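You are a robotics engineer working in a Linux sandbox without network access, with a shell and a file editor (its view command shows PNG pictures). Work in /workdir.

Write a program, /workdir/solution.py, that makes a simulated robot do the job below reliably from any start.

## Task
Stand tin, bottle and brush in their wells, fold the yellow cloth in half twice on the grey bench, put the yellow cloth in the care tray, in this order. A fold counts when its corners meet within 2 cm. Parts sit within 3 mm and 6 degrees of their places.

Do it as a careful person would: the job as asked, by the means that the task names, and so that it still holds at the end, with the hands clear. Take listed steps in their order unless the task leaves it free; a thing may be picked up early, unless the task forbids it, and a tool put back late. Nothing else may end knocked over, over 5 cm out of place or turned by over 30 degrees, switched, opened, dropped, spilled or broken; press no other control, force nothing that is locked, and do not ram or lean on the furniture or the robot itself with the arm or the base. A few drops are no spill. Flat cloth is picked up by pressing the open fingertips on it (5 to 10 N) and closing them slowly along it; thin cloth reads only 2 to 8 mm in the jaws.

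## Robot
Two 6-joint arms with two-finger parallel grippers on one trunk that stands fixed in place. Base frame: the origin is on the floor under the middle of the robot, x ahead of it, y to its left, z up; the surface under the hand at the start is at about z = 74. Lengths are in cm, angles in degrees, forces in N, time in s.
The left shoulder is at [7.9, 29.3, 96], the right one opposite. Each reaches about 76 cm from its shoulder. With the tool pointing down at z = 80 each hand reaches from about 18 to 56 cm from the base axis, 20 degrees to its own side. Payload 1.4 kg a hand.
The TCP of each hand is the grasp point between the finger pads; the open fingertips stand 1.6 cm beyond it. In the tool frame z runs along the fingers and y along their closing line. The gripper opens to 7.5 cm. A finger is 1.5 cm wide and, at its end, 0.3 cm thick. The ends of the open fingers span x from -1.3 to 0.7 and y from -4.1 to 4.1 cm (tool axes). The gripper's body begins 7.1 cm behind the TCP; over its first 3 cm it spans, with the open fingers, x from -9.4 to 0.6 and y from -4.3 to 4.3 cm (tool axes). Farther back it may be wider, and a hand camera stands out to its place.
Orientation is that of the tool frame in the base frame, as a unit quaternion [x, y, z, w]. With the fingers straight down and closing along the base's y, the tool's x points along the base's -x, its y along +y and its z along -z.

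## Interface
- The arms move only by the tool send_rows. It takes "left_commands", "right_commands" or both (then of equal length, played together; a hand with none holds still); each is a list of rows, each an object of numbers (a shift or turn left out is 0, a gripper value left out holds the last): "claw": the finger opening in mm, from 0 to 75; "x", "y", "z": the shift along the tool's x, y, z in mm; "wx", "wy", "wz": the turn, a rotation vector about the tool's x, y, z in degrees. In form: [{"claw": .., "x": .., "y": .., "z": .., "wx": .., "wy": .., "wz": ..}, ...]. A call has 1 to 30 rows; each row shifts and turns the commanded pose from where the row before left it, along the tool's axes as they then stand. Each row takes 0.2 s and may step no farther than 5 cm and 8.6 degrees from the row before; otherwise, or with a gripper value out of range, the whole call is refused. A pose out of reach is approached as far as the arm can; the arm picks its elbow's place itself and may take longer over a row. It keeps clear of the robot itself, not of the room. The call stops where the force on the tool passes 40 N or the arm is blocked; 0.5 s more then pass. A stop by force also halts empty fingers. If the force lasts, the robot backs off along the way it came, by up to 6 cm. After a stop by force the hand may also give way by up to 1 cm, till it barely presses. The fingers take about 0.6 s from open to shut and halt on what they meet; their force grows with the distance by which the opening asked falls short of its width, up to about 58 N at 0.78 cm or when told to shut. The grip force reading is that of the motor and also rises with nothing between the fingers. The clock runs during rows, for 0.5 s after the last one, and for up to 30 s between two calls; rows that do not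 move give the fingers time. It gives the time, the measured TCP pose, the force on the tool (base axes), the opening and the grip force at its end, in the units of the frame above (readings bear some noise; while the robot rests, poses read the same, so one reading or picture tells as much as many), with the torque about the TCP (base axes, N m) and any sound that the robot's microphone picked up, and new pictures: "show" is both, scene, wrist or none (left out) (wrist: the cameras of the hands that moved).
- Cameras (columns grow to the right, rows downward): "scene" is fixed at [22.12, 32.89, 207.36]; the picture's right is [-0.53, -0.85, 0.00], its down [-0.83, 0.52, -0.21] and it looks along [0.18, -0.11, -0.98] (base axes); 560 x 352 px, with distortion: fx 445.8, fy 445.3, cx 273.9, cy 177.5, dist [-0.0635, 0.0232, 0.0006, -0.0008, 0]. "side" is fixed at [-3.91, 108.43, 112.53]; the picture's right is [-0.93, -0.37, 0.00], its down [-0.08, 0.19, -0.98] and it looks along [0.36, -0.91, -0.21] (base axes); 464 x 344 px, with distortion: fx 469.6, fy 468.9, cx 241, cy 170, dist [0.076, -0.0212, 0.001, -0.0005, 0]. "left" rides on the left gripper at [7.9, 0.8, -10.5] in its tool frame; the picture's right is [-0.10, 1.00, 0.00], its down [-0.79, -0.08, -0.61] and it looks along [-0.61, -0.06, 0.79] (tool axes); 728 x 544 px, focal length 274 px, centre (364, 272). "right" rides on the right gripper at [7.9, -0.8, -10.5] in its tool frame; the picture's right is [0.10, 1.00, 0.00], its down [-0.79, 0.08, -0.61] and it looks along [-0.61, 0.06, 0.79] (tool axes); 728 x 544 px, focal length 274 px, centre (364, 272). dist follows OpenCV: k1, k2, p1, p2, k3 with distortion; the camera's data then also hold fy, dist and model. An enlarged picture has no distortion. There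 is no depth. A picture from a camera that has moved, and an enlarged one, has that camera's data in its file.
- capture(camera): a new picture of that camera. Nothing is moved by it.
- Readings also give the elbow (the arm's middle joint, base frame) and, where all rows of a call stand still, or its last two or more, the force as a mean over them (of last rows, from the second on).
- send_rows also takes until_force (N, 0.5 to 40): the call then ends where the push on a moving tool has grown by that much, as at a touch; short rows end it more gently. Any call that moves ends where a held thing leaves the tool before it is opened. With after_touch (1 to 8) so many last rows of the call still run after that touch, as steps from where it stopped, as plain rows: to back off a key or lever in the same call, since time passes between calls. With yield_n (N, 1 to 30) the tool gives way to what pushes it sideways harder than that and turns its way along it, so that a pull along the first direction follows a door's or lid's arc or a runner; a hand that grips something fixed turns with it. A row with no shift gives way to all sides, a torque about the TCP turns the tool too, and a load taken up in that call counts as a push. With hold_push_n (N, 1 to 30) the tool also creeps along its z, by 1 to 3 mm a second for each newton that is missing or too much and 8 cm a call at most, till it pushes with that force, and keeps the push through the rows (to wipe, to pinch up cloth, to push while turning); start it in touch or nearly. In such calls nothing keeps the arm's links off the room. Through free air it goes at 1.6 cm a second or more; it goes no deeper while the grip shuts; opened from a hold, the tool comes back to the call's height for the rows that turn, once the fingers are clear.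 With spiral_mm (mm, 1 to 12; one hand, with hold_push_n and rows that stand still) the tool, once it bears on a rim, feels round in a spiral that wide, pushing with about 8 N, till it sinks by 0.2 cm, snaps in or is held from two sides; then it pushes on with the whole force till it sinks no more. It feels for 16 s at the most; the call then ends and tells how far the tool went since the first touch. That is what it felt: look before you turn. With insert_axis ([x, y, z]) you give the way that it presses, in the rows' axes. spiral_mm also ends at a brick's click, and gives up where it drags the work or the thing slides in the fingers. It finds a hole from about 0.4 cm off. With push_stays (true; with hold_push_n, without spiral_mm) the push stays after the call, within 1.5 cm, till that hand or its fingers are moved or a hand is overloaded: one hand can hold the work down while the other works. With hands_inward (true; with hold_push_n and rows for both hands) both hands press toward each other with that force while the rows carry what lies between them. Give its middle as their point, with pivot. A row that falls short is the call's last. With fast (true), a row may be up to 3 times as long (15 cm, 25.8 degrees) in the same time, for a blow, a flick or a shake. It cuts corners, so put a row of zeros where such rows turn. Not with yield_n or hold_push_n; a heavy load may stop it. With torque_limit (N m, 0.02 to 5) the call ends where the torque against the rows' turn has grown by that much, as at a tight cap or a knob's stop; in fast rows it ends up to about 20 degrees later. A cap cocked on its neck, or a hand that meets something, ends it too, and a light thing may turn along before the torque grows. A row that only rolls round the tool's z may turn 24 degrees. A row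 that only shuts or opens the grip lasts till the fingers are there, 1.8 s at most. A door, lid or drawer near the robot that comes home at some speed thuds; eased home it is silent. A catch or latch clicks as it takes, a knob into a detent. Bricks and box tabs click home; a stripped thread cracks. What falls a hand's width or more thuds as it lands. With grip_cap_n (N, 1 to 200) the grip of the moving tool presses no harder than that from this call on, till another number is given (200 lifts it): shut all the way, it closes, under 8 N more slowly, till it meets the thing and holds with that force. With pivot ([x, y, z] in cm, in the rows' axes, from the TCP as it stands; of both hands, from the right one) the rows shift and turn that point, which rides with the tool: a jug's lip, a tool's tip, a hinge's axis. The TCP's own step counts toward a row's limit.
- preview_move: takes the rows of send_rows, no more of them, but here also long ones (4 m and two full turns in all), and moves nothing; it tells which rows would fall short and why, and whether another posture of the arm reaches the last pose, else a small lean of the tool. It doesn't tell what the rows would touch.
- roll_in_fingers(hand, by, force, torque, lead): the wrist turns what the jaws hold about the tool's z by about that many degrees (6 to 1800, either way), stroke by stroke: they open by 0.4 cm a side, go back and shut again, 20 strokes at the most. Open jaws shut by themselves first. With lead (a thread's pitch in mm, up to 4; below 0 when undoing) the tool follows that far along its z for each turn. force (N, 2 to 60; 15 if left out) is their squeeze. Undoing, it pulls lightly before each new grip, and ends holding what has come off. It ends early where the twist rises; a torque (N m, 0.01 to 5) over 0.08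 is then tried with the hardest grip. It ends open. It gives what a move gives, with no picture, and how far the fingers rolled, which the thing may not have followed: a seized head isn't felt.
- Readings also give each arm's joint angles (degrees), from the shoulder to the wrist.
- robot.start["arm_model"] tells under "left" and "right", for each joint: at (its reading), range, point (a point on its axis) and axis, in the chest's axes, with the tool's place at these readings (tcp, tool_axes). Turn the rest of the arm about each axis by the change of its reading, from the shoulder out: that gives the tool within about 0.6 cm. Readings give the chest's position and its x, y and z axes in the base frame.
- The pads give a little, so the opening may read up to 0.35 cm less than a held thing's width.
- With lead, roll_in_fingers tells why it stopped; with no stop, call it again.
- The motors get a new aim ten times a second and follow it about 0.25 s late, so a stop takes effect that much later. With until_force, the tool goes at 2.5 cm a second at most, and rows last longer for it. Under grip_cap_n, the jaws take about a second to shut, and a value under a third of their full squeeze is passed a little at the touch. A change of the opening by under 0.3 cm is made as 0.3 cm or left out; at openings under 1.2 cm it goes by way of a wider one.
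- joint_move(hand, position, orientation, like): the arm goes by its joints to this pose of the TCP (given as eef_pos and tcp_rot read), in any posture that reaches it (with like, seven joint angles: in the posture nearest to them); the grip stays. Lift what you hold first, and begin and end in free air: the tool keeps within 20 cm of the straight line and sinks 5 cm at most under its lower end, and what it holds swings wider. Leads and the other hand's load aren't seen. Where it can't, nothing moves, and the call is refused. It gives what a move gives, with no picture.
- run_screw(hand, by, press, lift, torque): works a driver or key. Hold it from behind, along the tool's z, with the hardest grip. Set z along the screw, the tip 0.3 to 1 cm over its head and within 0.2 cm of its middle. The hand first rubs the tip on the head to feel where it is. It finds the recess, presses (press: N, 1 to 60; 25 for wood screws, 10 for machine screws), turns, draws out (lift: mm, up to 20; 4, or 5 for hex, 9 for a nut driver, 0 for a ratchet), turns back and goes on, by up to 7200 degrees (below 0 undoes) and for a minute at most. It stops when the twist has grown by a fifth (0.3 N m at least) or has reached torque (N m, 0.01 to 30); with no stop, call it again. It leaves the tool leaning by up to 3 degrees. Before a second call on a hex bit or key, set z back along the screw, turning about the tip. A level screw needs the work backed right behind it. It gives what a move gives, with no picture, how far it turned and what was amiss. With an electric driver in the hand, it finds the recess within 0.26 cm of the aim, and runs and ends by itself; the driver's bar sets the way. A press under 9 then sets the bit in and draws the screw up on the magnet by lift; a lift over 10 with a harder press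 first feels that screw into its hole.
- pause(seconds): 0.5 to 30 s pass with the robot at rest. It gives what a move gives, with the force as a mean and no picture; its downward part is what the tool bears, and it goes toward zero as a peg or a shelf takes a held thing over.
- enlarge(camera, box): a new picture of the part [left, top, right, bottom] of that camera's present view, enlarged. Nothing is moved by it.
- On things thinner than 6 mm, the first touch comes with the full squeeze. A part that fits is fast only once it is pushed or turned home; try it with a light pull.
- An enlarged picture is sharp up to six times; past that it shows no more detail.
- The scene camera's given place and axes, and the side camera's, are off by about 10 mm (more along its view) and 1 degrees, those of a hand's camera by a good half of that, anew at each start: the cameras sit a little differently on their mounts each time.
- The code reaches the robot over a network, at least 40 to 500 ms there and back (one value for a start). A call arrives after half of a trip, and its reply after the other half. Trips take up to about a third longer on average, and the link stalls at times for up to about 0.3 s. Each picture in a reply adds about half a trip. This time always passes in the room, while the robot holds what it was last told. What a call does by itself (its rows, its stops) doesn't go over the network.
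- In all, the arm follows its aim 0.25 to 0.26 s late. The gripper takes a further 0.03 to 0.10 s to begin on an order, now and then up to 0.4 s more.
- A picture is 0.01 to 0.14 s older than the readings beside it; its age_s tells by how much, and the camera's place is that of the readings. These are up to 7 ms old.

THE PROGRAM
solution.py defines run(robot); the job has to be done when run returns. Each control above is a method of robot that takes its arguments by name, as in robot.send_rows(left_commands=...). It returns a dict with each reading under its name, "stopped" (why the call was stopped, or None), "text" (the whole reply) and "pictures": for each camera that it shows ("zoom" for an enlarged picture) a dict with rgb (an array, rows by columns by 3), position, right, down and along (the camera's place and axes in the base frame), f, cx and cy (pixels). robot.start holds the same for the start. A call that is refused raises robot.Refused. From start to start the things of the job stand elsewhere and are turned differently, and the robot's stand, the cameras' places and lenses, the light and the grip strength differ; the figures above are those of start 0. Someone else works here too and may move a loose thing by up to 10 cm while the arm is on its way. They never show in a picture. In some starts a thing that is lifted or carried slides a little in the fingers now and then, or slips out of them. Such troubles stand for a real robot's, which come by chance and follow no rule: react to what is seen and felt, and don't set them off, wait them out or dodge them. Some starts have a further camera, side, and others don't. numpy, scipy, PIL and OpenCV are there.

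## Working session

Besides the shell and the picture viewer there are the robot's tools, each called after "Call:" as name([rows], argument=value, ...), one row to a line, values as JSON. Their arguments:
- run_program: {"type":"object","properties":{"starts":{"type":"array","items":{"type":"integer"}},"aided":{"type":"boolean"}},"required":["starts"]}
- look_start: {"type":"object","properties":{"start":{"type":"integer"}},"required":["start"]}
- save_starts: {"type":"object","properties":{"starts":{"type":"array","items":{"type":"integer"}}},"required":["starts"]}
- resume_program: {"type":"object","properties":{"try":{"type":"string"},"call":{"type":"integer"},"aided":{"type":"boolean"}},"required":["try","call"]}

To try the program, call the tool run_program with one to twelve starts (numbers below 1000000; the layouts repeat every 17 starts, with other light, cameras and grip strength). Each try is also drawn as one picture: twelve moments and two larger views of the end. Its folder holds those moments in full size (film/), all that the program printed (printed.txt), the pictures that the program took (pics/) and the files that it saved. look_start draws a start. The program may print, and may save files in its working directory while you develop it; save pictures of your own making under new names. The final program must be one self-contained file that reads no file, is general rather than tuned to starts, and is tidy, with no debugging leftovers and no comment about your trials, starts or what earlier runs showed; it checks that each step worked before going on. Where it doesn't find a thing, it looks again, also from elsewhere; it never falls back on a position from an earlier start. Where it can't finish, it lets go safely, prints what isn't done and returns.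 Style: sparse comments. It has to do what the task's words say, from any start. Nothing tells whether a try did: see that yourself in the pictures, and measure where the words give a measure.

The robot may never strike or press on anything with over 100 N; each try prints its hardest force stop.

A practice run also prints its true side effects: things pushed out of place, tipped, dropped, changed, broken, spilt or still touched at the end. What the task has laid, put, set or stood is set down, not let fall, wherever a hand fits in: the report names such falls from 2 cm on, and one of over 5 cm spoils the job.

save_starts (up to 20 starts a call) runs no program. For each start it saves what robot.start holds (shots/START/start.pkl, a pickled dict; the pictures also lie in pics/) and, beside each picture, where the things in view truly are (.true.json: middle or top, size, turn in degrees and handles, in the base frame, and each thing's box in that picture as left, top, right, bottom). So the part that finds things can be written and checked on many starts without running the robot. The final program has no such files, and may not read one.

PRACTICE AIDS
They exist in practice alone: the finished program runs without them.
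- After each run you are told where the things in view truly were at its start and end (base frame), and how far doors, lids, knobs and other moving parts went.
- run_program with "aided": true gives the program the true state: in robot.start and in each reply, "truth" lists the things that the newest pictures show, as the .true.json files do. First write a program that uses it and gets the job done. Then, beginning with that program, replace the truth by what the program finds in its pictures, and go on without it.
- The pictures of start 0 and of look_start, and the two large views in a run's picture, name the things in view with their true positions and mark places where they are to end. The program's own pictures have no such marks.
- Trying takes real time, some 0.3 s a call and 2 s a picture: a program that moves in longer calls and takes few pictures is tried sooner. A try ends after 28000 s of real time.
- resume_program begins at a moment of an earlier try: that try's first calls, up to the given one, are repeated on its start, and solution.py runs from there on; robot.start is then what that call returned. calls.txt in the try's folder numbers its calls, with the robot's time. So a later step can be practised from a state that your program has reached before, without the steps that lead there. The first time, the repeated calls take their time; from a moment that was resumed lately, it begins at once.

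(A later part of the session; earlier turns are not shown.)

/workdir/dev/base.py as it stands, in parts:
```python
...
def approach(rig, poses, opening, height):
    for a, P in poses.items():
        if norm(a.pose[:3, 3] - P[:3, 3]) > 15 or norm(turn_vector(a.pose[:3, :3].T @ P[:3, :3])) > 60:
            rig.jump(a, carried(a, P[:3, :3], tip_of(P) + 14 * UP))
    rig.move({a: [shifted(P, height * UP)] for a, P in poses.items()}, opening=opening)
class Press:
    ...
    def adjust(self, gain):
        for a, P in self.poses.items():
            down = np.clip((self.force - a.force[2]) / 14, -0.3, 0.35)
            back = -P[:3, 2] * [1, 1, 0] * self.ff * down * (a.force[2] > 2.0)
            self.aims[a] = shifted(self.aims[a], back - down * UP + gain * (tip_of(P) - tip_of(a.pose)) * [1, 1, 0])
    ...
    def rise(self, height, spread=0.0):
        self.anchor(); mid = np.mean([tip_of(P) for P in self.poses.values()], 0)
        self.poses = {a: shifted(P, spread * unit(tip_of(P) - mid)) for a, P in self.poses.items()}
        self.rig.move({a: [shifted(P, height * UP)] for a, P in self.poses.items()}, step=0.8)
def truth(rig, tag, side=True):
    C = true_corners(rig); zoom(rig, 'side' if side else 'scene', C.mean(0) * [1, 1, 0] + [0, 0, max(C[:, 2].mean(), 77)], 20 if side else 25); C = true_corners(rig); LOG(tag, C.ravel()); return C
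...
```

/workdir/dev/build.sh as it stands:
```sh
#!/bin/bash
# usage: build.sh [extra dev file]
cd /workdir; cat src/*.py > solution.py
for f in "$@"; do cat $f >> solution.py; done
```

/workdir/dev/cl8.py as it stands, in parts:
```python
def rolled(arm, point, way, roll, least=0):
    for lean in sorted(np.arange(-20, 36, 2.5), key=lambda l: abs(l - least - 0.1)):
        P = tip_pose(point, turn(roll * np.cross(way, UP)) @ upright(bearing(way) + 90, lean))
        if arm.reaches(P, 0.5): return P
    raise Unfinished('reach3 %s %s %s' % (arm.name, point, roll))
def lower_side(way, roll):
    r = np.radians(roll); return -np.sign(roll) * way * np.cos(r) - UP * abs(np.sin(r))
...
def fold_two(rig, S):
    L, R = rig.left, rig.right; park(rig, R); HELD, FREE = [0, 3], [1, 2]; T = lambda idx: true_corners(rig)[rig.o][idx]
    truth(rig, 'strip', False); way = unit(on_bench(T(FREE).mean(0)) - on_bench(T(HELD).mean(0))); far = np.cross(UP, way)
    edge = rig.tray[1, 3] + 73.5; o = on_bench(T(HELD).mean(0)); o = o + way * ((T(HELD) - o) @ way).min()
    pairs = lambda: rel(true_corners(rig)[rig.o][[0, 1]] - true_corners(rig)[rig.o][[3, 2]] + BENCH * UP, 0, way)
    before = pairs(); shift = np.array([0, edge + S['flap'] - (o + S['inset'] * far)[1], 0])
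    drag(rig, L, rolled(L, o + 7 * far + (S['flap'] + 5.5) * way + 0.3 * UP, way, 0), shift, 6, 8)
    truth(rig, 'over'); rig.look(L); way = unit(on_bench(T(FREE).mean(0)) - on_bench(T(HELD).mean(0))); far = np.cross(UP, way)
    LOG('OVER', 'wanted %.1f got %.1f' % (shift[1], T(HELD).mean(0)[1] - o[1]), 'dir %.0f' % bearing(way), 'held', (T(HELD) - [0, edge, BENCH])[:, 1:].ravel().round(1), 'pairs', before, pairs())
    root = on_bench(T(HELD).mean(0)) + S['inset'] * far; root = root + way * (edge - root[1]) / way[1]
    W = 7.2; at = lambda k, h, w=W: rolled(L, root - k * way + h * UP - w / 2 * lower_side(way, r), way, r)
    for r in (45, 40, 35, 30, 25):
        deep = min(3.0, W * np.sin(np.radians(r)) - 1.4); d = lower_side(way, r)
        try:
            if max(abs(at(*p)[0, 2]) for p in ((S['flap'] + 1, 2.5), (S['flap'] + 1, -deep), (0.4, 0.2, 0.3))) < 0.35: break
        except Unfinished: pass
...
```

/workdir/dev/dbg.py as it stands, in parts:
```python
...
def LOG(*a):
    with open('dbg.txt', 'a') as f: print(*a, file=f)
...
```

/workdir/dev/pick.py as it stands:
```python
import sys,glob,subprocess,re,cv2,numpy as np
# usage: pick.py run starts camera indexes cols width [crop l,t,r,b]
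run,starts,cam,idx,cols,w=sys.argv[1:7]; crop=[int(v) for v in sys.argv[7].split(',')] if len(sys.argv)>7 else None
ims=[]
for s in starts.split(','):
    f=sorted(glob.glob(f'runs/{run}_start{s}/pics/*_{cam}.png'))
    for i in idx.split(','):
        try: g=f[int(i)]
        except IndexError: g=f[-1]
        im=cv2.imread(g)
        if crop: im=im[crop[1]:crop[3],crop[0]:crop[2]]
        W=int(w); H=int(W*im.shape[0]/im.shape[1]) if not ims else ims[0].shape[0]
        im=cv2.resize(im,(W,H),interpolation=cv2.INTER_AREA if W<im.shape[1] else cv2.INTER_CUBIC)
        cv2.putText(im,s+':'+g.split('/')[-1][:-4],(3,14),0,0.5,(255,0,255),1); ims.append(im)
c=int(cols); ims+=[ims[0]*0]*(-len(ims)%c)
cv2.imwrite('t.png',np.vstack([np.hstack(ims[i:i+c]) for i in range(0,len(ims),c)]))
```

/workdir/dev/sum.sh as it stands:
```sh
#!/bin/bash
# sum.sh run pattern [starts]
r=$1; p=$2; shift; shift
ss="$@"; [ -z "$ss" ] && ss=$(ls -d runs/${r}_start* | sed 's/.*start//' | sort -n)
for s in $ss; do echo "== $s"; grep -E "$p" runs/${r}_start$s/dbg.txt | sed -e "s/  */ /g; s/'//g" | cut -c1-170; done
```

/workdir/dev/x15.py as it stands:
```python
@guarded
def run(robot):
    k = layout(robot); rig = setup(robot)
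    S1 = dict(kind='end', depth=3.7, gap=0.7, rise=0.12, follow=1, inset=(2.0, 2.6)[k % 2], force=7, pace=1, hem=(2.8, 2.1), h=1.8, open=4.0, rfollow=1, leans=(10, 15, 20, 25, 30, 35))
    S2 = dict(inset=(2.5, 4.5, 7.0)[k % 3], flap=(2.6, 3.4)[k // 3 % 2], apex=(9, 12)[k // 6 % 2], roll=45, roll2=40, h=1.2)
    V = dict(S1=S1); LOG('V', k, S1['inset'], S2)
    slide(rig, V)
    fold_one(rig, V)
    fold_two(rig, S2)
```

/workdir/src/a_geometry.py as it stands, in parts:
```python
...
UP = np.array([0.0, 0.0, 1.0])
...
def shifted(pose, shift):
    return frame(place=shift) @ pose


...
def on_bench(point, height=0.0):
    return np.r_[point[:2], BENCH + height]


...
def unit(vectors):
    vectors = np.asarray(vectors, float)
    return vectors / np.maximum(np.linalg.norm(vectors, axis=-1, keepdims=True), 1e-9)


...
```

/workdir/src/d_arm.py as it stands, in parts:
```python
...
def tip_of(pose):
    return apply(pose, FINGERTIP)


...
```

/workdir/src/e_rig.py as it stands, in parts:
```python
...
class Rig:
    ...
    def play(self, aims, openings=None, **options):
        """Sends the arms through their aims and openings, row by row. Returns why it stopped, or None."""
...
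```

```bash
cd /workdir; grep -h UNF runs/031_start*/dbg.txt; echo "W yaw lean force speed dir went z lead(2) tail(2) Fway Fz"; grep -h DRAG runs/031_start*/dbg.txt | cut -d' ' -f2- | sort -k4,4n -k5,5n -k1,1n -k2,2n
```

```text
W yaw lean force speed dir went z lead(2) tail(2) Fway Fz
0 -80 0 2 0.7 1 5.6 0.04 0.85 0.86 0.87 0.89 -2.8 4.0
0 -80 0 2 0.7 1 5.6 0.26 0.74 0.74 0.74 0.74 -1.6 3.8
0 -80 20 2 0.7 -1 5.6 0.41 0.46 0.44 0.75 0.77 -3.0 3.6
0 -80 20 2 0.7 1 5.0 0.37 0.52 0.52 0.5 0.5 -2.0 2.6
0 -80 20 2 0.7 1 5.4 0.39 0.03 0.03 0.04 0.04 -0.9 1.8
0 -80 20 2 0.7 1 5.4 0.47 0.46 0.46 0.43 0.44 -2.2 2.6
0 0 0 2 0.7 -1 5.4 0.30 0.28 0.13 0.6 0.6 -3.3 3.8
0 0 20 2 0.7 -1 5.4 0.36 0.34 0.36 0.37 0.35 -2.8 2.8
0 0 20 2 0.7 1 5.8 0.37 0.47 0.45 0.45 0.47 -0.8 1.6
5 -80 0 2 0.7 -1 5.3 0.11 0.24 0.25 0.25 0.24 -3.0 2.2
5 -80 0 2 0.7 -1 5.5 0.29 0.33 0.33 0.34 0.34 -3.9 1.8
5 -80 20 2 0.7 -1 5.8 0.41 0.59 0.57 0.57 0.57 -2.0 3.6
0 -80 0 2 3.5 1 5.3 0.24 0.59 0.59 0.56 0.56 -1.9 4.6
0 -80 20 2 3.5 -1 5.4 0.26 0.35 0.35 0.34 0.34 -2.3 2.7
0 -80 20 2 3.5 1 5.5 0.53 0.69 0.69 0.65 0.65 -1.1 1.5
0 -80 20 2 3.5 1 5.9 0.35 -0.1 -0.1 -0.12 -0.12 -0.9 1.8
0 0 0 2 3.5 -1 5.5 0.35 0.16 0.1 0.52 0.52 -1.9 2.3
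0 0 20 2 3.5 -1 5.6 0.51 0.87 0.87 0.93 0.92 -2.5 1.2
5 -80 20 2 3.5 1 5.0 0.35 0.39 0.41 0.07 0.01 -2.1 4.8
5 0 20 2 3.5 -1 5.6 0.57 0.3 0.32 0.36 0.36 -2.6 1.8
5 0 20 2 3.5 1 5.9 0.58 0.61 0.58 0.58 0.58 -0.7 1.0
0 -80 0 4 0.7 -1 5.3 0.21 0.32 0.32 0.32 0.34 -3.1 4.4
0 -80 20 4 0.7 -1 5.7 0.23 0.34 0.36 0.35 0.35 -2.8 5.4
0 0 0 4 0.7 -1 5.6 0.25 0.41 0.41 0.42 0.4 -4.2 4.5
0 0 0 4 0.7 1 5.0 0.21 0.32 0.32 0.7 0.69 -3.2 8.0
0 0 20 4 0.7 1 5.7 0.30 0.43 0.41 0.41 0.41 -2.3 4.8
0 -80 0 4 3.5 -1 5.4 0.23 0.28 0.28 0.26 0.28 -3.2 3.3
0 -80 0 4 3.5 1 5.5 0.03 0.79 0.79 0.8 0.8 -2.9 7.4
0 -80 0 4 3.5 1 5.6 0.15 0.94 0.94 0.97 0.97 -2.6 6.9
0 -80 20 4 3.5 -1 5.6 0.25 0.56 0.56 0.59 0.57 -2.5 4.8
0 -80 20 4 3.5 1 4.9 0.23 0.51 0.51 0.44 0.45 -2.0 4.4
0 -80 20 4 3.5 1 5.2 0.45 0.55 0.55 0.56 0.56 -1.8 2.6
0 -80 20 4 3.5 1 5.7 0.33 0.27 0.27 0.32 0.25 -1.1 4.0
5 -80 0 4 3.5 -1 5.0 0.34 0.64 0.64 0.64 0.64 -2.9 4.4
5 -80 0 4 3.5 1 5.3 0.18 0.93 0.93 0.95 0.97 -3.2 6.8
5 -80 0 4 3.5 1 5.4 0.19 0.93 0.93 0.93 0.93 -3.3 6.8
5 -80 20 4 3.5 -1 5.4 0.31 0.41 0.43 0.43 0.43 -2.2 3.6
5 -80 20 4 3.5 -1 6.0 0.42 0.43 0.31 0.18 0.18 -2.6 4.8
5 -80 20 4 3.5 1 4.8 0.34 0.39 0.39 0.4 0.38 -2.7 6.0
0 -80 0 8 0.7 -1 5.1 0.20 0.44 0.44 0.42 0.42 -4.2 7.6
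0 -80 20 8 0.7 1 5.0 0.27 0.62 0.6 0.6 0.62 -1.9 7.3
0 -80 20 8 0.7 1 5.1 0.18 0.63 0.63 0.64 0.63 -2.5 7.6
0 0 20 8 0.7 -1 5.7 0.46 0.42 0.42 0.38 0.38 -3.0 4.8
5 0 0 8 0.7 -1 5.0 0.30 0.42 0.46 0.33 0.33 -4.8 7.6
5 0 0 8 0.7 -1 5.2 0.02 0.39 0.41 0.37 0.38 -3.5 7.0
5 0 0 8 0.7 -1 5.2 0.27 0.69 0.69 0.67 0.67 -4.0 9.2
5 0 0 8 0.7 1 4.9 0.19 0.47 0.47 0.47 0.47 -2.9 10.2
0 -80 0 8 3.5 -1 4.5 -0.01 0.22 0.22 0.22 0.22 -3.3 7.6
0 -80 0 8 3.5 -1 5.1 -0.00 0.33 0.33 0.35 0.35 -4.0 7.0
0 0 20 8 3.5 -1 5.6 0.19 0.37 0.34 0.42 0.38 -2.8 6.2
0 0 20 8 3.5 -1 5.6 0.29 0.36 0.36 0.38 0.36 -3.4 6.0
0 0 20 8 3.5 -1 5.8 0.39 0.39 0.39 0.38 0.38 -3.7 5.8
0 0 20 8 3.5 -1 5.8 0.40 0.41 0.43 0.4 0.42 -3.5 6.0
5 -80 0 8 3.5 1 5.2 0.20 0.9 0.88 0.51 0.48 -4.2 10.7
5 -80 20 8 3.5 1 4.9 0.44 0.67 0.67 0.65 0.67 -2.6 7.4
5 -80 20 8 3.5 1 5.1 0.47 0.75 0.75 0.77 0.77 -3.0 7.8
5 0 0 8 3.5 1 4.9 0.31 0.6 0.6 0.58 0.58 -2.9 9.8
5 0 0 8 3.5 1 5.5 0.21 0.54 0.54 0.41 0.41 -3.8 10.8
5 0 20 8 3.5 -1 5.4 0.41 0.31 0.31 0.34 0.34 -3.9 5.4
5 0 20 8 3.5 -1 5.9 0.40 0.48 0.52 0.3 0.3 -3.7 7.0
```

```bash
cd /workdir && grep -h SLID runs/030_start*/dbg.txt runs/029_start*/dbg.txt | sed -e "s/  */ /g" | head -16; grep -h "TAKE1" runs/030_start*/dbg.txt | sed -e "s/  */ /g"; grep -h "GAPS1" runs/030_start*/dbg.txt | sed -e "s/  */ /g"; python3 dev/pick.py 030 5,1,7 right 7,8,9,10,11 5 300
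```

```text
SLID wanted [-2.18 -8.07] [ 2.04 -8.83] got [-2.5 -8.2 2.7 -8.4]
SLID wanted [-5.43 -3.9 ] [-4.88 -4.31] got [-4.91 -3.99 -3.91 -3.89]
SLID wanted [-10.17 -8.26] [ -1.24 -10.37] got [-9.34 -6.85 -0.95 -8.19]
SLID wanted [-9.03 -1.08] [-8.98 -1.48] got [-7.82 -0.72 -7.82 -0.62]
SLID wanted [-10.12 -5.68] [-8.5 -6.13] got [-8.45 -4.69 -7.05 -4.48]
SLID wanted [-5.79 -4.17] [-6.99 -4.6 ] got [-5.01 -3.88 -6.01 -3.68]
SLID wanted [-3.91 -8.08] [-3.77 -8.48] got [-3.52 -8.08 -2.83 -7.67]
SLID wanted [-6.51 -0.06] [-5.74 -0.48] got [-5.7 -0.18 -5. -0.18]
SLID wanted [-7.43 -0.18] [-13.12 -1.26] got [ -6. 0.7 -12.3 -0.09]
SLID wanted [-4.75 0.77] [-10.51 -0.32] got [-3.51 1.07 -9.6 0.31]
SLID wanted [-1.58 -2.89] [-3.06 -3.33] got [-0.79 -2.01 -2.89 -2.12]
SLID wanted [-10.18 0.14] [-5.68 -0.68] got [-6.5 -0.13 -4.29 -0.29]
SLID wanted [-2.18 -8.07] [ 2.04 -8.83] got [-2.6 -8.2 2.7 -8.4]
SLID wanted [-5.43 -3.91] [-4.88 -4.31] got [-4.81 -3.89 -4.01 -3.79]
SLID wanted [-10.17 -8.26] [ -1.24 -10.37] got [-9.64 -7.25 -0.45 -8.7 ]
SLID wanted [-9.03 -1.08] [-8.99 -1.48] got [-7.82 -0.72 -8.02 -0.62]
TAKE1 0 w 0.24 0.26 [[-0.3, 1.8, 4.1], [0.1, -1.5, 3.5]]
TAKE1 0 w 0.23 0.21 [[0.3, 2.5, 3.8], [-0.2, -2.3, 3.6]]
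TAKE1 0 w 0.22 0.21 [[-0.2, 2.2, 3.9], [-0.1, -1.6, 3.6]]
TAKE1 0 w 0.29 0.26 [[-0.4, 2.7, 4.0], [-0.4, -2.2, 3.7]]
TAKE1 0 w 0.28 0.26 [[-0.4, 1.6, 4.9], [-0.2, -1.3, 4.1]]
TAKE1 0 w 0.28 0.22 [[-0.2, 2.5, 4.0], [-0.4, -2.4, 3.8]]
TAKE1 0 w 0.29 0.26 [[0.4, 2.0, 4.0], [-0.1, -1.5, 3.4]]
TAKE1 0 w 0.25 0.22 [[-0.1, 2.5, 4.0], [-0.6, -2.3, 3.7]]
TAKE1 0 w 0.2 0.2 [[-0.0, 2.1, 4.1], [-0.2, -1.7, 3.3]]
TAKE1 0 w 0.23 0.29 [[-0.2, 2.3, 3.9], [-0.1, -1.6, 4.5]]
TAKE1 0 w 0.27 0.27 [[0.2, 1.8, 4.1], [-0.1, -1.6, 4.1]]
TAKE1 0 w 0.23 0.23 [[0.6, 2.7, 4.2], [-0.4, -2.2, 3.8]]
GAPS1 held [[-0.7, -0.3, 0.8], [1.1, 0.4, 0.5]] free [[0.7, -0.0, 0.1], [-0.9, 0.2, 0.1]] max 30.0
GAPS1 held [[-0.2, -0.1, 0.4], [0.5, 0.6, 0.8]] free [[0.6, -0.0, 0.1], [-0.3, -0.1, 0.1]] max 30.3
GAPS1 held [[-0.6, -0.4, 0.6], [0.5, 0.4, 0.5]] free [[0.2, 0.0, 0.1], [-0.2, -0.1, 0.1]] max 30.3
GAPS1 held [[-1.1, -0.3, 0.4], [0.2, 0.4, 0.6]] free [[0.7, -0.0, 0.1], [-0.2, -0.1, 0.1]] max 30.3
GAPS1 held [[-1.3, -0.2, 1.0], [-0.5, 0.9, 0.9]] free [[-0.0, -0.3, 0.1], [-0.1, -0.2, 0.1]] max 30.1
GAPS1 held [[-1.2, -0.6, 0.3], [0.7, -0.1, 0.8]] free [[0.7, -0.1, 0.1], [-0.2, -0.0, 0.1]] max 30.3
GAPS1 held [[-0.1, -0.0, 0.5], [0.8, 0.6, 0.8]] free [[0.1, 0.0, 0.1], [-0.3, -0.1, 0.1]] max 30.3
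GAPS1 held [[-0.1, -0.5, 0.2], [0.6, 0.5, 0.7]] free [[0.1, 0.0, 0.1], [-0.6, -0.1, 0.1]] max 30.3
GAPS1 held [[-0.3, -0.2, 0.5], [0.9, 0.4, 0.6]] free [[0.3, -0.0, 0.1], [-0.6, -0.1, 0.1]] max 30.3
GAPS1 held [[-0.6, -0.8, 0.3], [1.0, 1.2, 2.4]] free [[0.5, 0.1, 0.1], [-1.0, -0.1, 0.1]] max 30.3
GAPS1 held [[-0.5, -0.1, 0.4], [-0.2, 0.9, 1.1]] free [[0.6, -0.3, 0.1], [-0.5, -0.2, 0.1]] max 30.2
GAPS1 held [[-0.5, -0.3, 0.6], [0.4, 0.5, 0.7]] free [[0.1, 0.0, 0.1], [-0.3, -0.1, 0.1]] max 30.4
```

View /workdir/t.png

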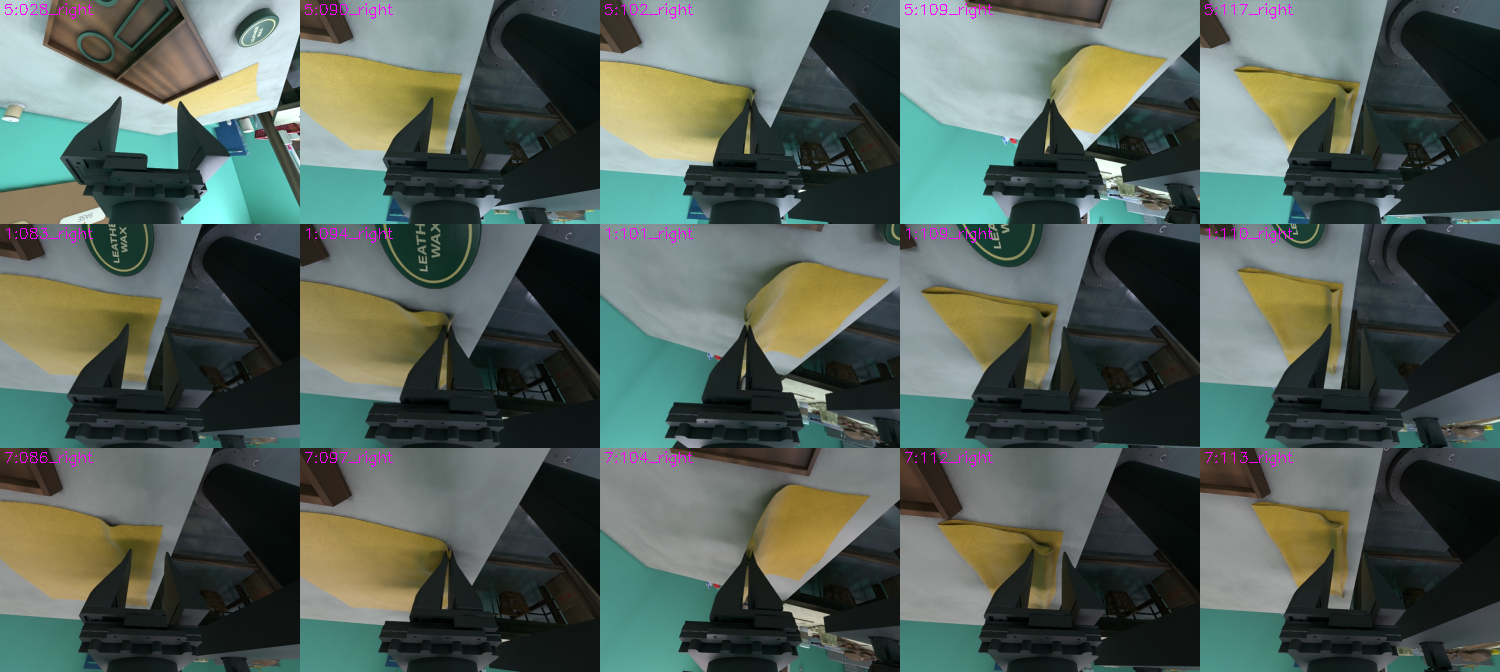

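```bash
cd /workdir && python3 - <<'EOF'
s=open('dev/cl8.py').read()
old=s[s.index("    before = pairs(); shift"):s.index("    truth(rig, 'over')")]
new='''    before = pairs(); o0 = o
    for stroke in range(9):
        way = unit(on_bench(T(FREE).mean(0)) - on_bench(T(HELD).mean(0))); far = np.cross(UP, way); o = on_bench(T(HELD).mean(0))
        left = edge + S['flap'] - (o + S['inset'] * far)[1]
        if left < 0.5: break
        go_y = min(left, 9); shift = np.array([np.clip(rig.tray[0, 3] - 24.5 + 4 - o[0], -0.3 * go_y, 0.3 * go_y), go_y, 0]); u = unit(shift)
        roll, force, speed = [(4, 6, 1), (10, 6, 1), (4, 3, 1), (4, 6, 3), (-6, 6, 1), (1.5, 6, 1)][(stroke + S['k']) % 6]; W = 5
        touch = o + 7 * far + 9 * way + 0.3 * UP; P = rolled(L, touch - W / 2 * lower_side(u, roll), u, roll) if False else rolled(L, touch - W / 2 * lower_side(-u, -roll), -u, -roll)
        approach(rig, {L: P}, W, 3); p = Press(rig, {L: P}, force); t0 = tip_of(L.pose); m = int(go_y / 3.1) + 1; n = int(go_y / m / speed / 0.2) + 1
        for _ in range(m):
            p.adjust(0.0); aims = [shifted(p.aims[L], s * shift / m) for s in np.linspace(0, 1, n + 1)[1:]]; p.aims[L] = aims[-1]; rig.play({L: aims})
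        went = (tip_of(L.pose) - t0) @ u; p.rise(3); truth(rig, 'dragged', False)
        LOG('DRAG', roll, force, speed, '%.1f %.2f' % (went, (T(HELD).mean(0) - o) @ u / went))
    shift = np.array([0, edge + S['flap'] - o0[1], 0]); o = o0
'''
s=s.replace(old,new)
open('dev/cl8.py','w').write(s)
EOF
sed -i 's/roll2=40, h=1.2)/roll2=40, h=1.2, k=k)/' dev/x15.py; dev/build.sh dev/dbg.py dev/base.py dev/cl6.py dev/cl8.py dev/x15.py && python3 -c "import solution"
```

```text
(no output)
```

Call:
run_program(starts=[1,2,3,4,6,8,9,11], aided=true)

```text
start 1: the program ran to its end; ended at 406 s after 249 calls; force stops 0; side effects: none; picture: runs/032_start1/film.png
truly, at the start (base frame, cm): green wax tin middle [38.7, -9.0, 75.2], turned -86.0 degrees; wooden polishing brush middle [40.3, -30.0, 75.4], turned 2.0 degrees; leather cream bottle middle [38.3, -39.3, 77.4], turned -66.0 degrees; yellow cloth middle [53.2, 15.3, 74.1], its own corners [[37.3, 30.7, 74.1], [37.8, 0.5, 74.1], [68.2, 0.4, 74.1], [67.6, 30.7, 74.1]], 100% lying open; grey bench top [73.7, -9.7, 74.0], turned -90.0 degrees; care tray top [57.5, -17.0, 74.6], turned -90.0 degrees; wooden care tray middle [57.5, -24.2, 75.2], turned -90.0 degrees
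truly, at the end (base frame, cm): green wax tin middle [38.7, -9.0, 75.2], turned -86.0 degrees; wooden polishing brush middle [40.3, -30.0, 75.4], turned 2.0 degrees; leather cream bottle middle [38.3, -39.3, 77.4], turned -66.0 degrees; yellow cloth middle [38.2, 29.1, 74.6], its own corners [[32.8, 21.7, 75.7], [31.7, 22.1, 74.4], [31.0, 21.7, 74.1], [31.8, 23.1, 75.4]], 27% lying open; grey bench top [73.7, -9.7, 74.0], turned -90.0 degrees; care tray top [57.5, -17.0, 74.6], turned -90.0 degrees; glue brush middle [14.2, 70.6, 76.3], turned -170.0 degrees; white charger middle [27.7, 81.8, 86.6], turned -90.0 degrees; crusted glue pot middle [-8.1, 79.6, 81.3], turned 180.0 degrees; glue-caked board middle [-8.3, 79.6, 77.0], turned -179.0 degrees; wooden care tray middle [57.5, -24.2, 75.2], turned -90.0 degrees

start 2: the program ran to its end; ended at 444 s after 251 calls; force stops 0; side effects: none; picture: runs/032_start2/film.png
truly, at the start (base frame, cm): green wax tin middle [35.9, -5.9, 75.2], turned -87.0 degrees; wooden polishing brush middle [34.9, -18.1, 75.4], turned 150.0 degrees; leather cream bottle middle [33.8, -34.1, 77.4], turned -108.0 degrees; yellow cloth middle [53.1, 21.5, 74.1], its own corners [[38.0, 37.8, 74.1], [36.9, 7.5, 74.1], [67.3, 5.8, 74.1], [68.4, 36.1, 74.1]], 100% lying open; grey bench top [68.7, -4.7, 74.0], turned -90.0 degrees; care tray top [52.5, -12.0, 74.6], turned -90.0 degrees; wooden care tray middle [52.5, -19.2, 75.2], turned -90.0 degrees
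truly, at the end (base frame, cm): green wax tin middle [35.9, -5.9, 75.2], turned -87.0 degrees; wooden polishing brush middle [34.9, -18.1, 75.4], turned 150.0 degrees; leather cream bottle middle [33.8, -34.1, 77.4], turned -108.0 degrees; yellow cloth middle [38.3, 35.9, 74.6], its own corners [[35.5, 26.5, 75.5], [34.3, 25.9, 74.7], [33.5, 25.1, 74.1], [27.5, 40.7, 74.1]], 35% lying open; grey bench top [68.7, -4.7, 74.0], turned -90.0 degrees; care tray top [52.5, -12.0, 74.6], turned -90.0 degrees; glue brush middle [9.2, 75.6, 76.3], turned -170.0 degrees; white charger middle [22.7, 86.8, 86.6], turned -90.0 degrees; wooden care tray middle [52.5, -19.2, 75.2], turned -90.0 degrees
truly, parts that move: brown mailer right front ear turns from 90 (shut) to 0 (open) degrees: -0 at the start, -0 to -0 on the way, -0 at the end; brown mailer front wall turns from 90 (shut) to 0 (open) degrees: 0 at the start, 0 to 0 on the way, 0 at the end; brown mailer right outer wall turns from 90 (shut) to 0 (open) degrees: -0 at the start, -0 to -0 on the way, -0 at the end

start 3: the program ran to its end; ended at 411 s after 247 calls; force stops 0; side effects: none; picture: runs/032_start3/film.png
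truly, at the start (base frame, cm): green wax tin middle [37.1, -15.5, 75.2], turned -101.0 degrees; wooden polishing brush middle [39.1, -28.6, 75.4], turned -126.0 degrees; leather cream bottle middle [42.6, -36.1, 77.4], turned -73.0 degrees; yellow cloth middle [54.0, 18.8, 74.1], its own corners [[37.0, 33.1, 74.1], [39.7, 2.9, 74.1], [70.0, 5.0, 74.1], [67.3, 35.2, 74.1]], 100% lying open; grey bench top [73.7, -9.7, 74.0], turned -90.0 degrees; care tray top [57.5, -17.0, 74.6], turned -90.0 degrees; wooden care tray middle [57.5, -24.2, 75.2], turned -90.0 degrees
truly, at the end (base frame, cm): green wax tin middle [37.1, -15.5, 75.2], turned -101.0 degrees; wooden polishing brush middle [39.1, -28.6, 75.4], turned -126.0 degrees; leather cream bottle middle [42.6, -36.1, 77.4], turned -73.0 degrees; yellow cloth middle [38.9, 28.1, 74.5], its own corners [[31.4, 20.5, 75.1], [31.9, 20.8, 74.1], [32.4, 20.5, 74.1], [32.5, 21.1, 74.8]], 27% lying open; grey bench top [73.7, -9.7, 74.0], turned -90.0 degrees; care tray top [57.5, -17.0, 74.6], turned -90.0 degrees; glue brush middle [14.2, 70.6, 76.3], turned -170.0 degrees; white charger middle [27.7, 81.8, 86.6], turned -90.0 degrees; crusted glue pot middle [-8.1, 79.6, 81.3], turned 180.0 degrees; glue-caked board middle [-8.3, 79.6, 77.0], turned -179.0 degrees; wooden care tray middle [57.5, -24.2, 75.2], turned -90.0 degrees

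start 4: the program ran to its end; ended at 481 s after 271 calls; force stops 0; side effects: none; picture: runs/032_start4/film.png
truly, at the start (base frame, cm): green wax tin middle [39.8, -11.7, 75.2], turned -80.0 degrees; wooden polishing brush middle [40.3, -25.4, 75.4], turned -136.0 degrees; leather cream bottle middle [42.4, -36.7, 77.4], turned -73.0 degrees; yellow cloth middle [53.2, 19.4, 74.1], its own corners [[37.5, 35.1, 74.1], [37.6, 4.8, 74.1], [67.9, 4.3, 74.1], [67.9, 34.5, 74.1]], 100% lying open; grey bench top [73.7, -9.7, 74.0], turned -90.0 degrees; care tray top [57.5, -17.0, 74.6], turned -90.0 degrees; wooden care tray middle [57.5, -24.2, 75.2], turned -90.0 degrees
truly, at the end (base frame, cm): green wax tin middle [39.8, -11.7, 75.2], turned -80.0 degrees; wooden polishing brush middle [40.3, -25.4, 75.4], turned -136.0 degrees; leather cream bottle middle [42.4, -36.7, 77.4], turned -73.0 degrees; yellow cloth middle [46.1, 31.6, 74.5], its own corners [[41.9, 21.9, 75.6], [42.3, 22.2, 74.2], [42.6, 22.3, 74.1], [42.5, 23.1, 75.4]], 28% lying open; grey bench top [73.7, -9.7, 74.0], turned -90.0 degrees; care tray top [57.5, -17.0, 74.6], turned -90.0 degrees; glue brush middle [14.2, 70.6, 76.3], turned -170.0 degrees; white charger middle [27.7, 81.8, 86.6], turned -90.0 degrees; crusted glue pot middle [-8.1, 79.6, 81.3], turned 180.0 degrees; wooden care tray middle [57.5, -24.2, 75.2], turned -90.0 degrees; glue-caked board middle [-8.3, 79.6, 77.0], turned -179.0 degrees

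start 6: the program ran to its end; ended at 450 s after 259 calls; force stops 0; side effects: none; picture: runs/032_start6/film.png
truly, at the start (base frame, cm): green wax tin middle [35.3, -5.2, 75.2], turned -113.0 degrees; wooden polishing brush middle [34.1, -18.5, 75.4], turned -114.0 degrees; leather cream bottle middle [36.0, -28.0, 77.4], turned -86.0 degrees; yellow cloth middle [53.0, 25.0, 74.1], its own corners [[33.6, 35.8, 74.1], [42.0, 6.7, 74.1], [71.3, 14.5, 74.1], [63.0, 43.6, 74.1]], 100% lying open; grey bench top [68.8, 0.3, 74.0], turned -90.0 degrees; care tray top [52.5, -7.0, 74.6], turned -90.0 degrees; wooden care tray middle [52.5, -14.2, 75.2], turned -90.0 degrees
truly, at the end (base frame, cm): green wax tin middle [35.3, -5.2, 75.2], turned -113.0 degrees; wooden polishing brush middle [34.1, -18.5, 75.4], turned -114.0 degrees; leather cream bottle middle [36.0, -28.0, 77.4], turned -86.0 degrees; yellow cloth middle [36.7, 45.1, 74.2], its own corners [[25.5, 57.0, 74.2], [33.7, 29.2, 74.1], [34.2, 29.0, 74.1], [26.7, 57.7, 74.5]], 53% lying open; grey bench top [68.8, 0.3, 74.0], turned -90.0 degrees; care tray top [52.5, -7.0, 74.6], turned -90.0 degrees

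start 8: the program ran to its end; ended at 476 s after 258 calls; force stops 0; side effects: none; picture: runs/032_start8/film.png
truly, at the start (base frame, cm): green wax tin middle [38.9, -13.2, 75.2], turned -73.0 degrees; wooden polishing brush middle [37.7, -28.7, 75.4], turned -7.0 degrees; leather cream bottle middle [41.9, -38.1, 77.4], turned -104.0 degrees; yellow cloth middle [50.4, 15.3, 74.1], its own corners [[33.3, 29.5, 74.1], [36.2, -0.6, 74.1], [66.5, 1.6, 74.1], [63.7, 31.7, 74.1]], 100% lying open; grey bench top [73.7, -9.7, 74.0], turned -90.0 degrees; care tray top [57.5, -17.0, 74.6], turned -90.0 degrees; wooden care tray middle [57.5, -24.2, 75.2], turned -90.0 degrees
truly, at the end (base frame, cm): green wax tin middle [38.9, -13.2, 75.2], turned -73.0 degrees; wooden polishing brush middle [37.7, -28.7, 75.4], turned -7.0 degrees; leather cream bottle middle [41.9, -38.1, 77.4], turned -104.0 degrees; yellow cloth middle [43.2, 31.9, 74.3], its own corners [[32.8, 44.9, 74.5], [40.9, 16.6, 74.8], [40.2, 15.9, 74.1], [33.1, 45.0, 74.1]], 52% lying open; grey bench top [73.7, -9.7, 74.0], turned -90.0 degrees; care tray top [57.5, -17.0, 74.6], turned -90.0 degrees

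start 9: the program ran to its end; ended at 400 s after 237 calls; force stops 0; side effects: none; picture: runs/032_start9/film.png
truly, at the start (base frame, cm): green wax tin middle [27.8, -16.7, 75.2], turned -108.0 degrees; wooden polishing brush middle [30.3, -30.4, 75.4], turned 147.0 degrees; leather cream bottle middle [28.3, -40.7, 77.4], turned -88.0 degrees; yellow cloth middle [46.8, 11.5, 74.1], its own corners [[34.3, 29.8, 74.1], [28.7, 0.1, 74.1], [58.5, -6.1, 74.1], [64.0, 23.6, 74.1]], 100% lying open; grey bench top [63.7, -14.7, 74.0], turned -90.0 degrees; care tray top [47.5, -22.0, 74.6], turned -90.0 degrees; wooden care tray middle [47.5, -29.2, 75.2], turned -90.0 degrees
truly, at the end (base frame, cm): green wax tin middle [27.8, -16.7, 75.2], turned -108.0 degrees; wooden polishing brush middle [30.3, -30.4, 75.4], turned 147.0 degrees; leather cream bottle middle [28.3, -40.7, 77.4], turned -88.0 degrees; yellow cloth middle [32.8, 24.4, 74.6], its own corners [[25.3, 17.2, 74.9], [24.7, 17.9, 74.1], [25.4, 17.4, 74.1], [26.7, 17.6, 74.8]], 27% lying open; grey bench top [63.7, -14.7, 74.0], turned -90.0 degrees; care tray top [47.5, -22.0, 74.6], turned -90.0 degrees; glue brush middle [4.2, 65.6, 76.3], turned -170.0 degrees; wooden care tray middle [47.5, -29.2, 75.2], turned -90.0 degrees; crusted glue pot middle [-18.1, 74.6, 81.3], turned 180.0 degrees; glue-caked board middle [-18.3, 74.6, 77.0], turned -179.0 degrees; thread spool middle [15.4, 93.3, 79.6], turned 180.0 degrees

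start 11: the program ran to its end; ended at 437 s after 258 calls; force stops 1, the hardest at 40 N; side effects: none; picture: runs/032_start11/film.png
truly, at the start (base frame, cm): green wax tin middle [40.8, -14.8, 75.2], turned -110.0 degrees; wooden polishing brush middle [39.9, -28.7, 75.4], turned -38.0 degrees; leather cream bottle middle [39.5, -38.2, 77.4], turned -64.0 degrees; yellow cloth middle [56.2, 13.7, 74.1], its own corners [[39.7, 28.5, 74.1], [41.4, -1.7, 74.1], [71.8, -0.5, 74.1], [70.0, 29.7, 74.1]], 100% lying open; grey bench top [73.7, -9.7, 74.0], turned -90.0 degrees; care tray top [57.5, -17.0, 74.6], turned -90.0 degrees; wooden care tray middle [57.5, -24.2, 75.2], turned -90.0 degrees
truly, at the end (base frame, cm): green wax tin middle [40.8, -14.8, 75.2], turned -110.0 degrees; wooden polishing brush middle [39.9, -28.7, 75.4], turned -38.0 degrees; leather cream bottle middle [39.5, -38.2, 77.4], turned -64.0 degrees; yellow cloth middle [40.7, 20.3, 74.4], its own corners [[35.4, 25.1, 78.5], [36.1, 5.9, 74.6], [35.8, 5.8, 74.1], [36.0, 24.9, 76.3]], 43% lying open; grey bench top [73.7, -9.7, 74.0], turned -90.0 degrees; care tray top [57.5, -17.0, 74.6], turned -90.0 degrees; glue brush middle [14.2, 70.6, 76.3], turned -170.0 degrees; white charger middle [27.7, 81.8, 86.6], turned -90.0 degrees; crusted glue pot middle [-8.1, 79.6, 81.3], turned 180.0 degrees; glue-caked board middle [-8.3, 79.6, 77.0], turned -179.0 degrees; wooden care tray middle [57.5, -24.2, 75.2], turned -90.0 degrees
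```

```bash
cd /workdir; grep -h DRAG runs/032_start*/dbg.txt | cut -d' ' -f2- | sort -k1,1n -k2,2n -k3,3n | awk '{k=$1" "$2" "$3; a[k]=a[k]" "$5"("$4")"} END{for(k in a) print k":"a[k]}'; dev/sum.sh 032 'OVER|ROLL|TAKE2|NEAR2|DOWN2|GAPS2|PAT2|UNF|STOP'
```

```text
10 6 1: 0.64(0.6) 0.63(1.9) 0.61(5.4) 0.32(7.1) 0.39(7.5) 0.36(8.0) 0.39(8.5) 0.34(8.6) 0.36(8.7) 0.27(8.8) 0.28(8.9)
-6 6 1: 0.00(0.1) 0.48(0.6) 0.83(1.5) 0.21(7.5) 0.34(7.6) 0.42(8.0) 0.45(8.1) 0.33(8.2) 0.39(8.2) 0.65(8.3) 0.36(8.4) 0.13(8.5) 0.13(8.6)
1.5 6 1: 0.00(0.1) 0.27(0.1) 0.32(5.3) 0.40(5.6) 0.65(5.9) 0.29(8.0) 0.33(8.1) 0.26(8.4) 0.16(8.7) 0.31(8.7) 0.43(8.7) 0.34(8.9)
4 3 1: 0.41(0.4) 0.85(2.8) 0.68(4.4) 0.26(4.6) 0.25(5.5) 0.21(8.5) 0.21(8.5) 0.30(8.5) 0.42(8.5) -0.25(8.7) 0.49(9.1) 0.28(9.2)
4 6 1: 0.92(1.9) 0.86(3.1) 0.50(3.6) 0.31(8.0) 0.38(8.1) 0.27(8.2) 0.40(8.3) 0.16(8.5) 0.33(8.5) 0.20(8.7) 0.33(9.0)
4 6 3: 0.00(0.2) 0.00(0.3) 0.73(1.7) 0.53(3.1) 0.42(8.1) 0.42(8.1) 0.39(8.3) 0.38(8.4) 0.50(8.4) 0.34(8.5) 0.24(8.6) 0.11(8.7) 0.19(8.8)
== 1
OVER wanted 23.5 got 23.3 dir -101 held [2.4 0.5 2.5 0. ] pairs [0.1, -0.2, 0.4, -0.6, 0.7, 0.6] [0.1, -0.1, 0.5, -0.5, 0.6, 0.6]
ROLL 45
TAKE2 w 3.78 under [-1.5, -4.5, 0.5, -1.7, -4.5, 0.0] shut [-2.4, -4.7, 0.5, -2.5, -4.5, -0.2] flap [2.76 2.62] None
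NEAR2 held [4.9, -2.4, 5.5, 2.3, -3.2, 8.5] free [-0.4, 0.3, 0.6, 0.2, -0.4, 0.1]
DOWN2 held [1.6, 1.0, 1.9, 0.1, 0.0, 4.2] free [0.7, -0.1, 0.4, 1.3, -0.7, 0.1] tip [-2.7, 3.2, 1.1] [ 2.3 -1.4 -0.1]
GAPS2 held [1.1, 1.0, 1.6, 0.0, -0.2, 1.4] free [0.9, -0.1, 0.4, 1.4, -0.7, 0.1] max 2.3
PAT2 held [1.1, 1.1, 1.7, -0.1, -0.1, 1.4] free [0.9, -0.0, 0.4, 1.4, -0.7, 0.1] max 2.4
== 2
OVER wanted 24.7 got 22.3 dir -76 held [0.1 0.1 0.2 0.1] pairs [0.0, -0.5, 0.1, -0.6, 0.9, 0.8] [-0.1, -0.7, 0.0, -0.6, 1.0, 0.8]
ROLL 40
TAKE2 w 0.17 under [-1.9, -7.4, 0.1, -1.8, -6.6, 0.1] shut [-1.6, -7.1, 0.1, -1.6, -6.7, 0.1] flap [1.85 1.85] None
NEAR2 held [2.9, -4.3, 0.7, -13.6, -10.1, 0.1] free [-0.2, 0.6, 0.9, 0.4, -0.5, 0.1]
DOWN2 held [-0.4, 1.6, 1.5, -15.9, -3.6, 0.1] free [0.1, 0.2, 0.7, 0.7, -0.7, 0.1] tip [-2.2, 7.1, 1.1] [-2.9 0.7 0.9]
GAPS2 held [-0.8, 1.0, 1.5, -16.4, -3.6, 0.1] free [-0.5, -0.3, 0.7, 0.1, -1.3, 0.1] max 16.7
PAT2 held [-0.8, 1.0, 1.5, -16.4, -3.6, 0.1] free [-0.5, -0.3, 0.7, 0.1, -1.3, 0.1] max 16.7
== 3
OVER wanted 20.8 got 20.3 dir -99 held [ 2.9 0.5 3. -0.1] pairs [0.2, -0.2, 0.5, -0.5, 0.6, 0.8] [0.1, -0.2, 0.6, -0.5, 0.6, 0.8]
ROLL 45
TAKE2 w 0.25 under [-2.5, -2.6, 0.5, -2.6, -2.4, -0.1] shut [-1.3, -3.2, 2.7, -1.6, -2.1, 1.5] flap [2.17 1.65] None
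NEAR2 held [2.2, -2.5, 7.1, 1.7, -1.8, 6.8] free [1.2, 1.1, 0.7, 1.7, 0.4, 0.1]
DOWN2 held [0.4, -0.5, 3.1, -0.1, 0.4, 2.8] free [0.8, -0.1, 0.3, 1.0, 0.2, 0.1] tip [-1.9, 2.4, 1.1] [-0.2 0.3 1.3]
GAPS2 held [1.2, -0.9, 1.1, 0.5, 0.1, 0.8] free [0.9, -0.4, 0.1, 1.1, 0.1, 0.1] max 1.4
PAT2 held [1.2, -0.9, 1.1, 0.5, 0.1, 0.8] free [0.9, -0.4, 0.1, 1.1, 0.1, 0.1] max 1.4
== 4
OVER wanted 25.6 got 22.8 dir -68 held [0.7 0.2 0.5 0.1] pairs [0.1, 0.0, 0.3, -0.4, 0.8, 0.3] [-0.2, 0.1, 0.1, -0.5, 0.7, 0.2]
ROLL 45
TAKE2 w 0.23 under [-2.5, -4.5, 0.2, -2.4, -4.5, 0.1] shut [-1.7, -4.0, 0.2, -1.5, -3.7, 0.9] flap [1.79 1.54] None
NEAR2 held [2.4, -4.8, 5.8, 0.3, -4.0, 6.8] free [-0.3, 0.3, 0.3, 0.2, -0.4, 0.1]
DOWN2 held [0.3, -0.9, 1.7, -3.1, 0.7, 3.4] free [0.2, -0.5, 0.2, 0.2, -0.4, 0.1] tip [-2.2, 3.7, 1.4] [-3.5 2. 1.3]
GAPS2 held [0.1, -1.4, 1.6, -0.9, -0.3, 1.6] free [-0.1, -0.9, 0.2, -0.1, -0.7, 0.1] max 1.7
PAT2 held [0.0, -1.5, 1.6, -0.9, -0.5, 1.4] free [-0.1, -1.0, 0.2, -0.1, -0.7, 0.1] max 1.7
== 6
OVER wanted 24.7 got 20.1 dir -72 held [-2.3 0.1 -1.6 0.8] pairs [0.1, -0.2, 0.4, -0.4, 0.8, 0.4] [0.2, -1.6, -0.7, -0.5, 0.7, 0.4]
ROLL 40
TAKE2 w 0.0 under [1.3, -3.3, 0.1, 1.1, -1.7, 0.8] shut [1.0, -3.2, 0.1, 0.8, -1.5, 0.8] flap [1.5 0.9] None
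NEAR2 held [-23.3, -2.3, 0.1, -23.6, -0.7, 0.8] free [-0.3, 0.3, 0.5, 0.3, -0.3, 0.1]
DOWN2 held [-29.3, -0.8, 0.1, -29.5, 0.8, 0.8] free [-0.3, -0.8, 0.1, 0.3, -0.3, 0.1] tip [-1.5, 1.0, 0.8] [-2.5 0.9 1.1]
GAPS2 held [-29.3, -0.9, 0.2, -29.6, 0.4, 0.5] free [-0.3, -1.5, 0.1, 0.0, -1.1, 0.1] max 29.7
PAT2 held [-29.3, -0.9, 0.2, -29.6, 0.4, 0.5] free [-0.3, -1.5, 0.1, 0.0, -1.1, 0.1] max 29.7
== 8
OVER wanted 24.7 got 17.5 dir -73 held [-4.7 0.5 -4.6 0.1] pairs [0.1, -0.3, 0.4, -0.5, 0.9, 0.8] [0.0, -0.2, 0.4, -0.5, 0.9, 0.8]
ROLL 45
TAKE2 w 0.0 under [2.8, -7.1, 0.5, 2.7, -6.9, 0.1] shut [3.2, -6.6, 0.5, 3.2, -6.4, 0.1] flap [3.23 3.23] None
NEAR2 held [-22.1, -6.1, 0.5, -22.1, -5.9, 0.1] free [-0.2, 0.4, 0.9, 0.2, -0.4, 0.1]
DOWN2 held [-30.0, -0.1, 0.5, -30.0, 0.1, 0.1] free [-0.2, 0.4, 0.9, 0.2, -0.4, 0.1] tip [-3.5, 5.6, 1.2] [-2.5 1.1 0.8]
GAPS2 held [-30.0, -0.1, 0.5, -30.1, 0.2, 0.1] free [-0.6, -0.2, 0.8, -0.1, -1.0, 0.1] max 30.0
PAT2 held [-30.1, -0.1, 0.5, -30.1, 0.2, 0.1] free [-0.6, -0.2, 0.8, -0.1, -1.1, 0.1] max 30.0
== 9
OVER wanted 16.0 got 15.5 dir -92 held [ 2.8 0.5 3. -0.3] pairs [0.3, -0.4, 0.4, -0.5, 0.3, 0.4] [0.2, -0.4, 0.8, -0.5, 0.4, 0.4]
ROLL 45
TAKE2 w 0.25 under [-2.5, -2.8, 0.8, -2.7, -2.3, 1.1] shut [-2.7, -3.3, 1.4, -2.3, -2.5, 2.2] flap [2.76 2.76] None
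NEAR2 held [2.3, -3.5, 8.5, 1.2, -2.4, 9.1] free [0.0, 0.3, 0.5, 0.5, -0.1, 0.1]
DOWN2 held [-0.2, -1.0, 2.5, -1.5, 0.2, 3.2] free [-0.5, -1.7, 0.1, -0.0, -1.1, 0.1] tip [-2.8, 2.7, 1.0] [ 0.8 -0.7 -0.7]
GAPS2 held [0.5, -1.2, 0.9, -0.0, 0.2, 0.8] free [-0.2, -1.8, 0.1, 0.3, -1.1, 0.1] max 2.1
PAT2 held [0.5, -1.2, 0.9, -0.0, 0.2, 0.8] free [-0.2, -1.8, 0.1, 0.3, -1.1, 0.1] max 2.1
== 11
OVER wanted 23.5 got 21.3 dir -86 held [0.9 0.4 1.6 0.1] pairs [0.5, -1.3, 0.5, -0.3, 0.2, 0.6] [0.5, -1.7, 0.3, -0.4, 0.2, 0.5]
ROLL 45
TAKE2 w 4.69 under [-1.5, -7.8, 0.4, -2.0, -6.2, 0.1] shut [-3.8, -7.9, 0.3, -4.2, -6.2, 0.0] flap [4.13 4.43] None
STOP stopped in row 11 (left hand): the arm was blocked (hand on something outside); the comman
STOP stopped in row 4 (left hand): the force on the tool passed its limit at 40 N (the readings
NEAR2 held [-7.1, -4.5, -0.1, -6.9, -3.9, 2.0] free [-4.3, -0.9, 0.6, -4.2, -1.2, 0.1]
DOWN2 held [-12.7, -0.5, 2.5, -11.4, 0.4, 4.1] free [15.6, -2.7, 0.6, 15.6, -3.1, 0.1] tip [-5.4, 3.8, 1.6] [-0.2 2.6 8.5]
GAPS2 held [-0.4, -0.5, 4.6, 0.4, -0.7, 2.9] free [19.6, -3.0, 0.6, 19.5, -3.3, 0.1] max 20.6
PAT2 held [0.4, -1.8, 4.5, 0.6, -1.2, 2.3] free [19.6, -3.0, 0.6, 19.6, -3.3, 0.1] max 19.8
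```

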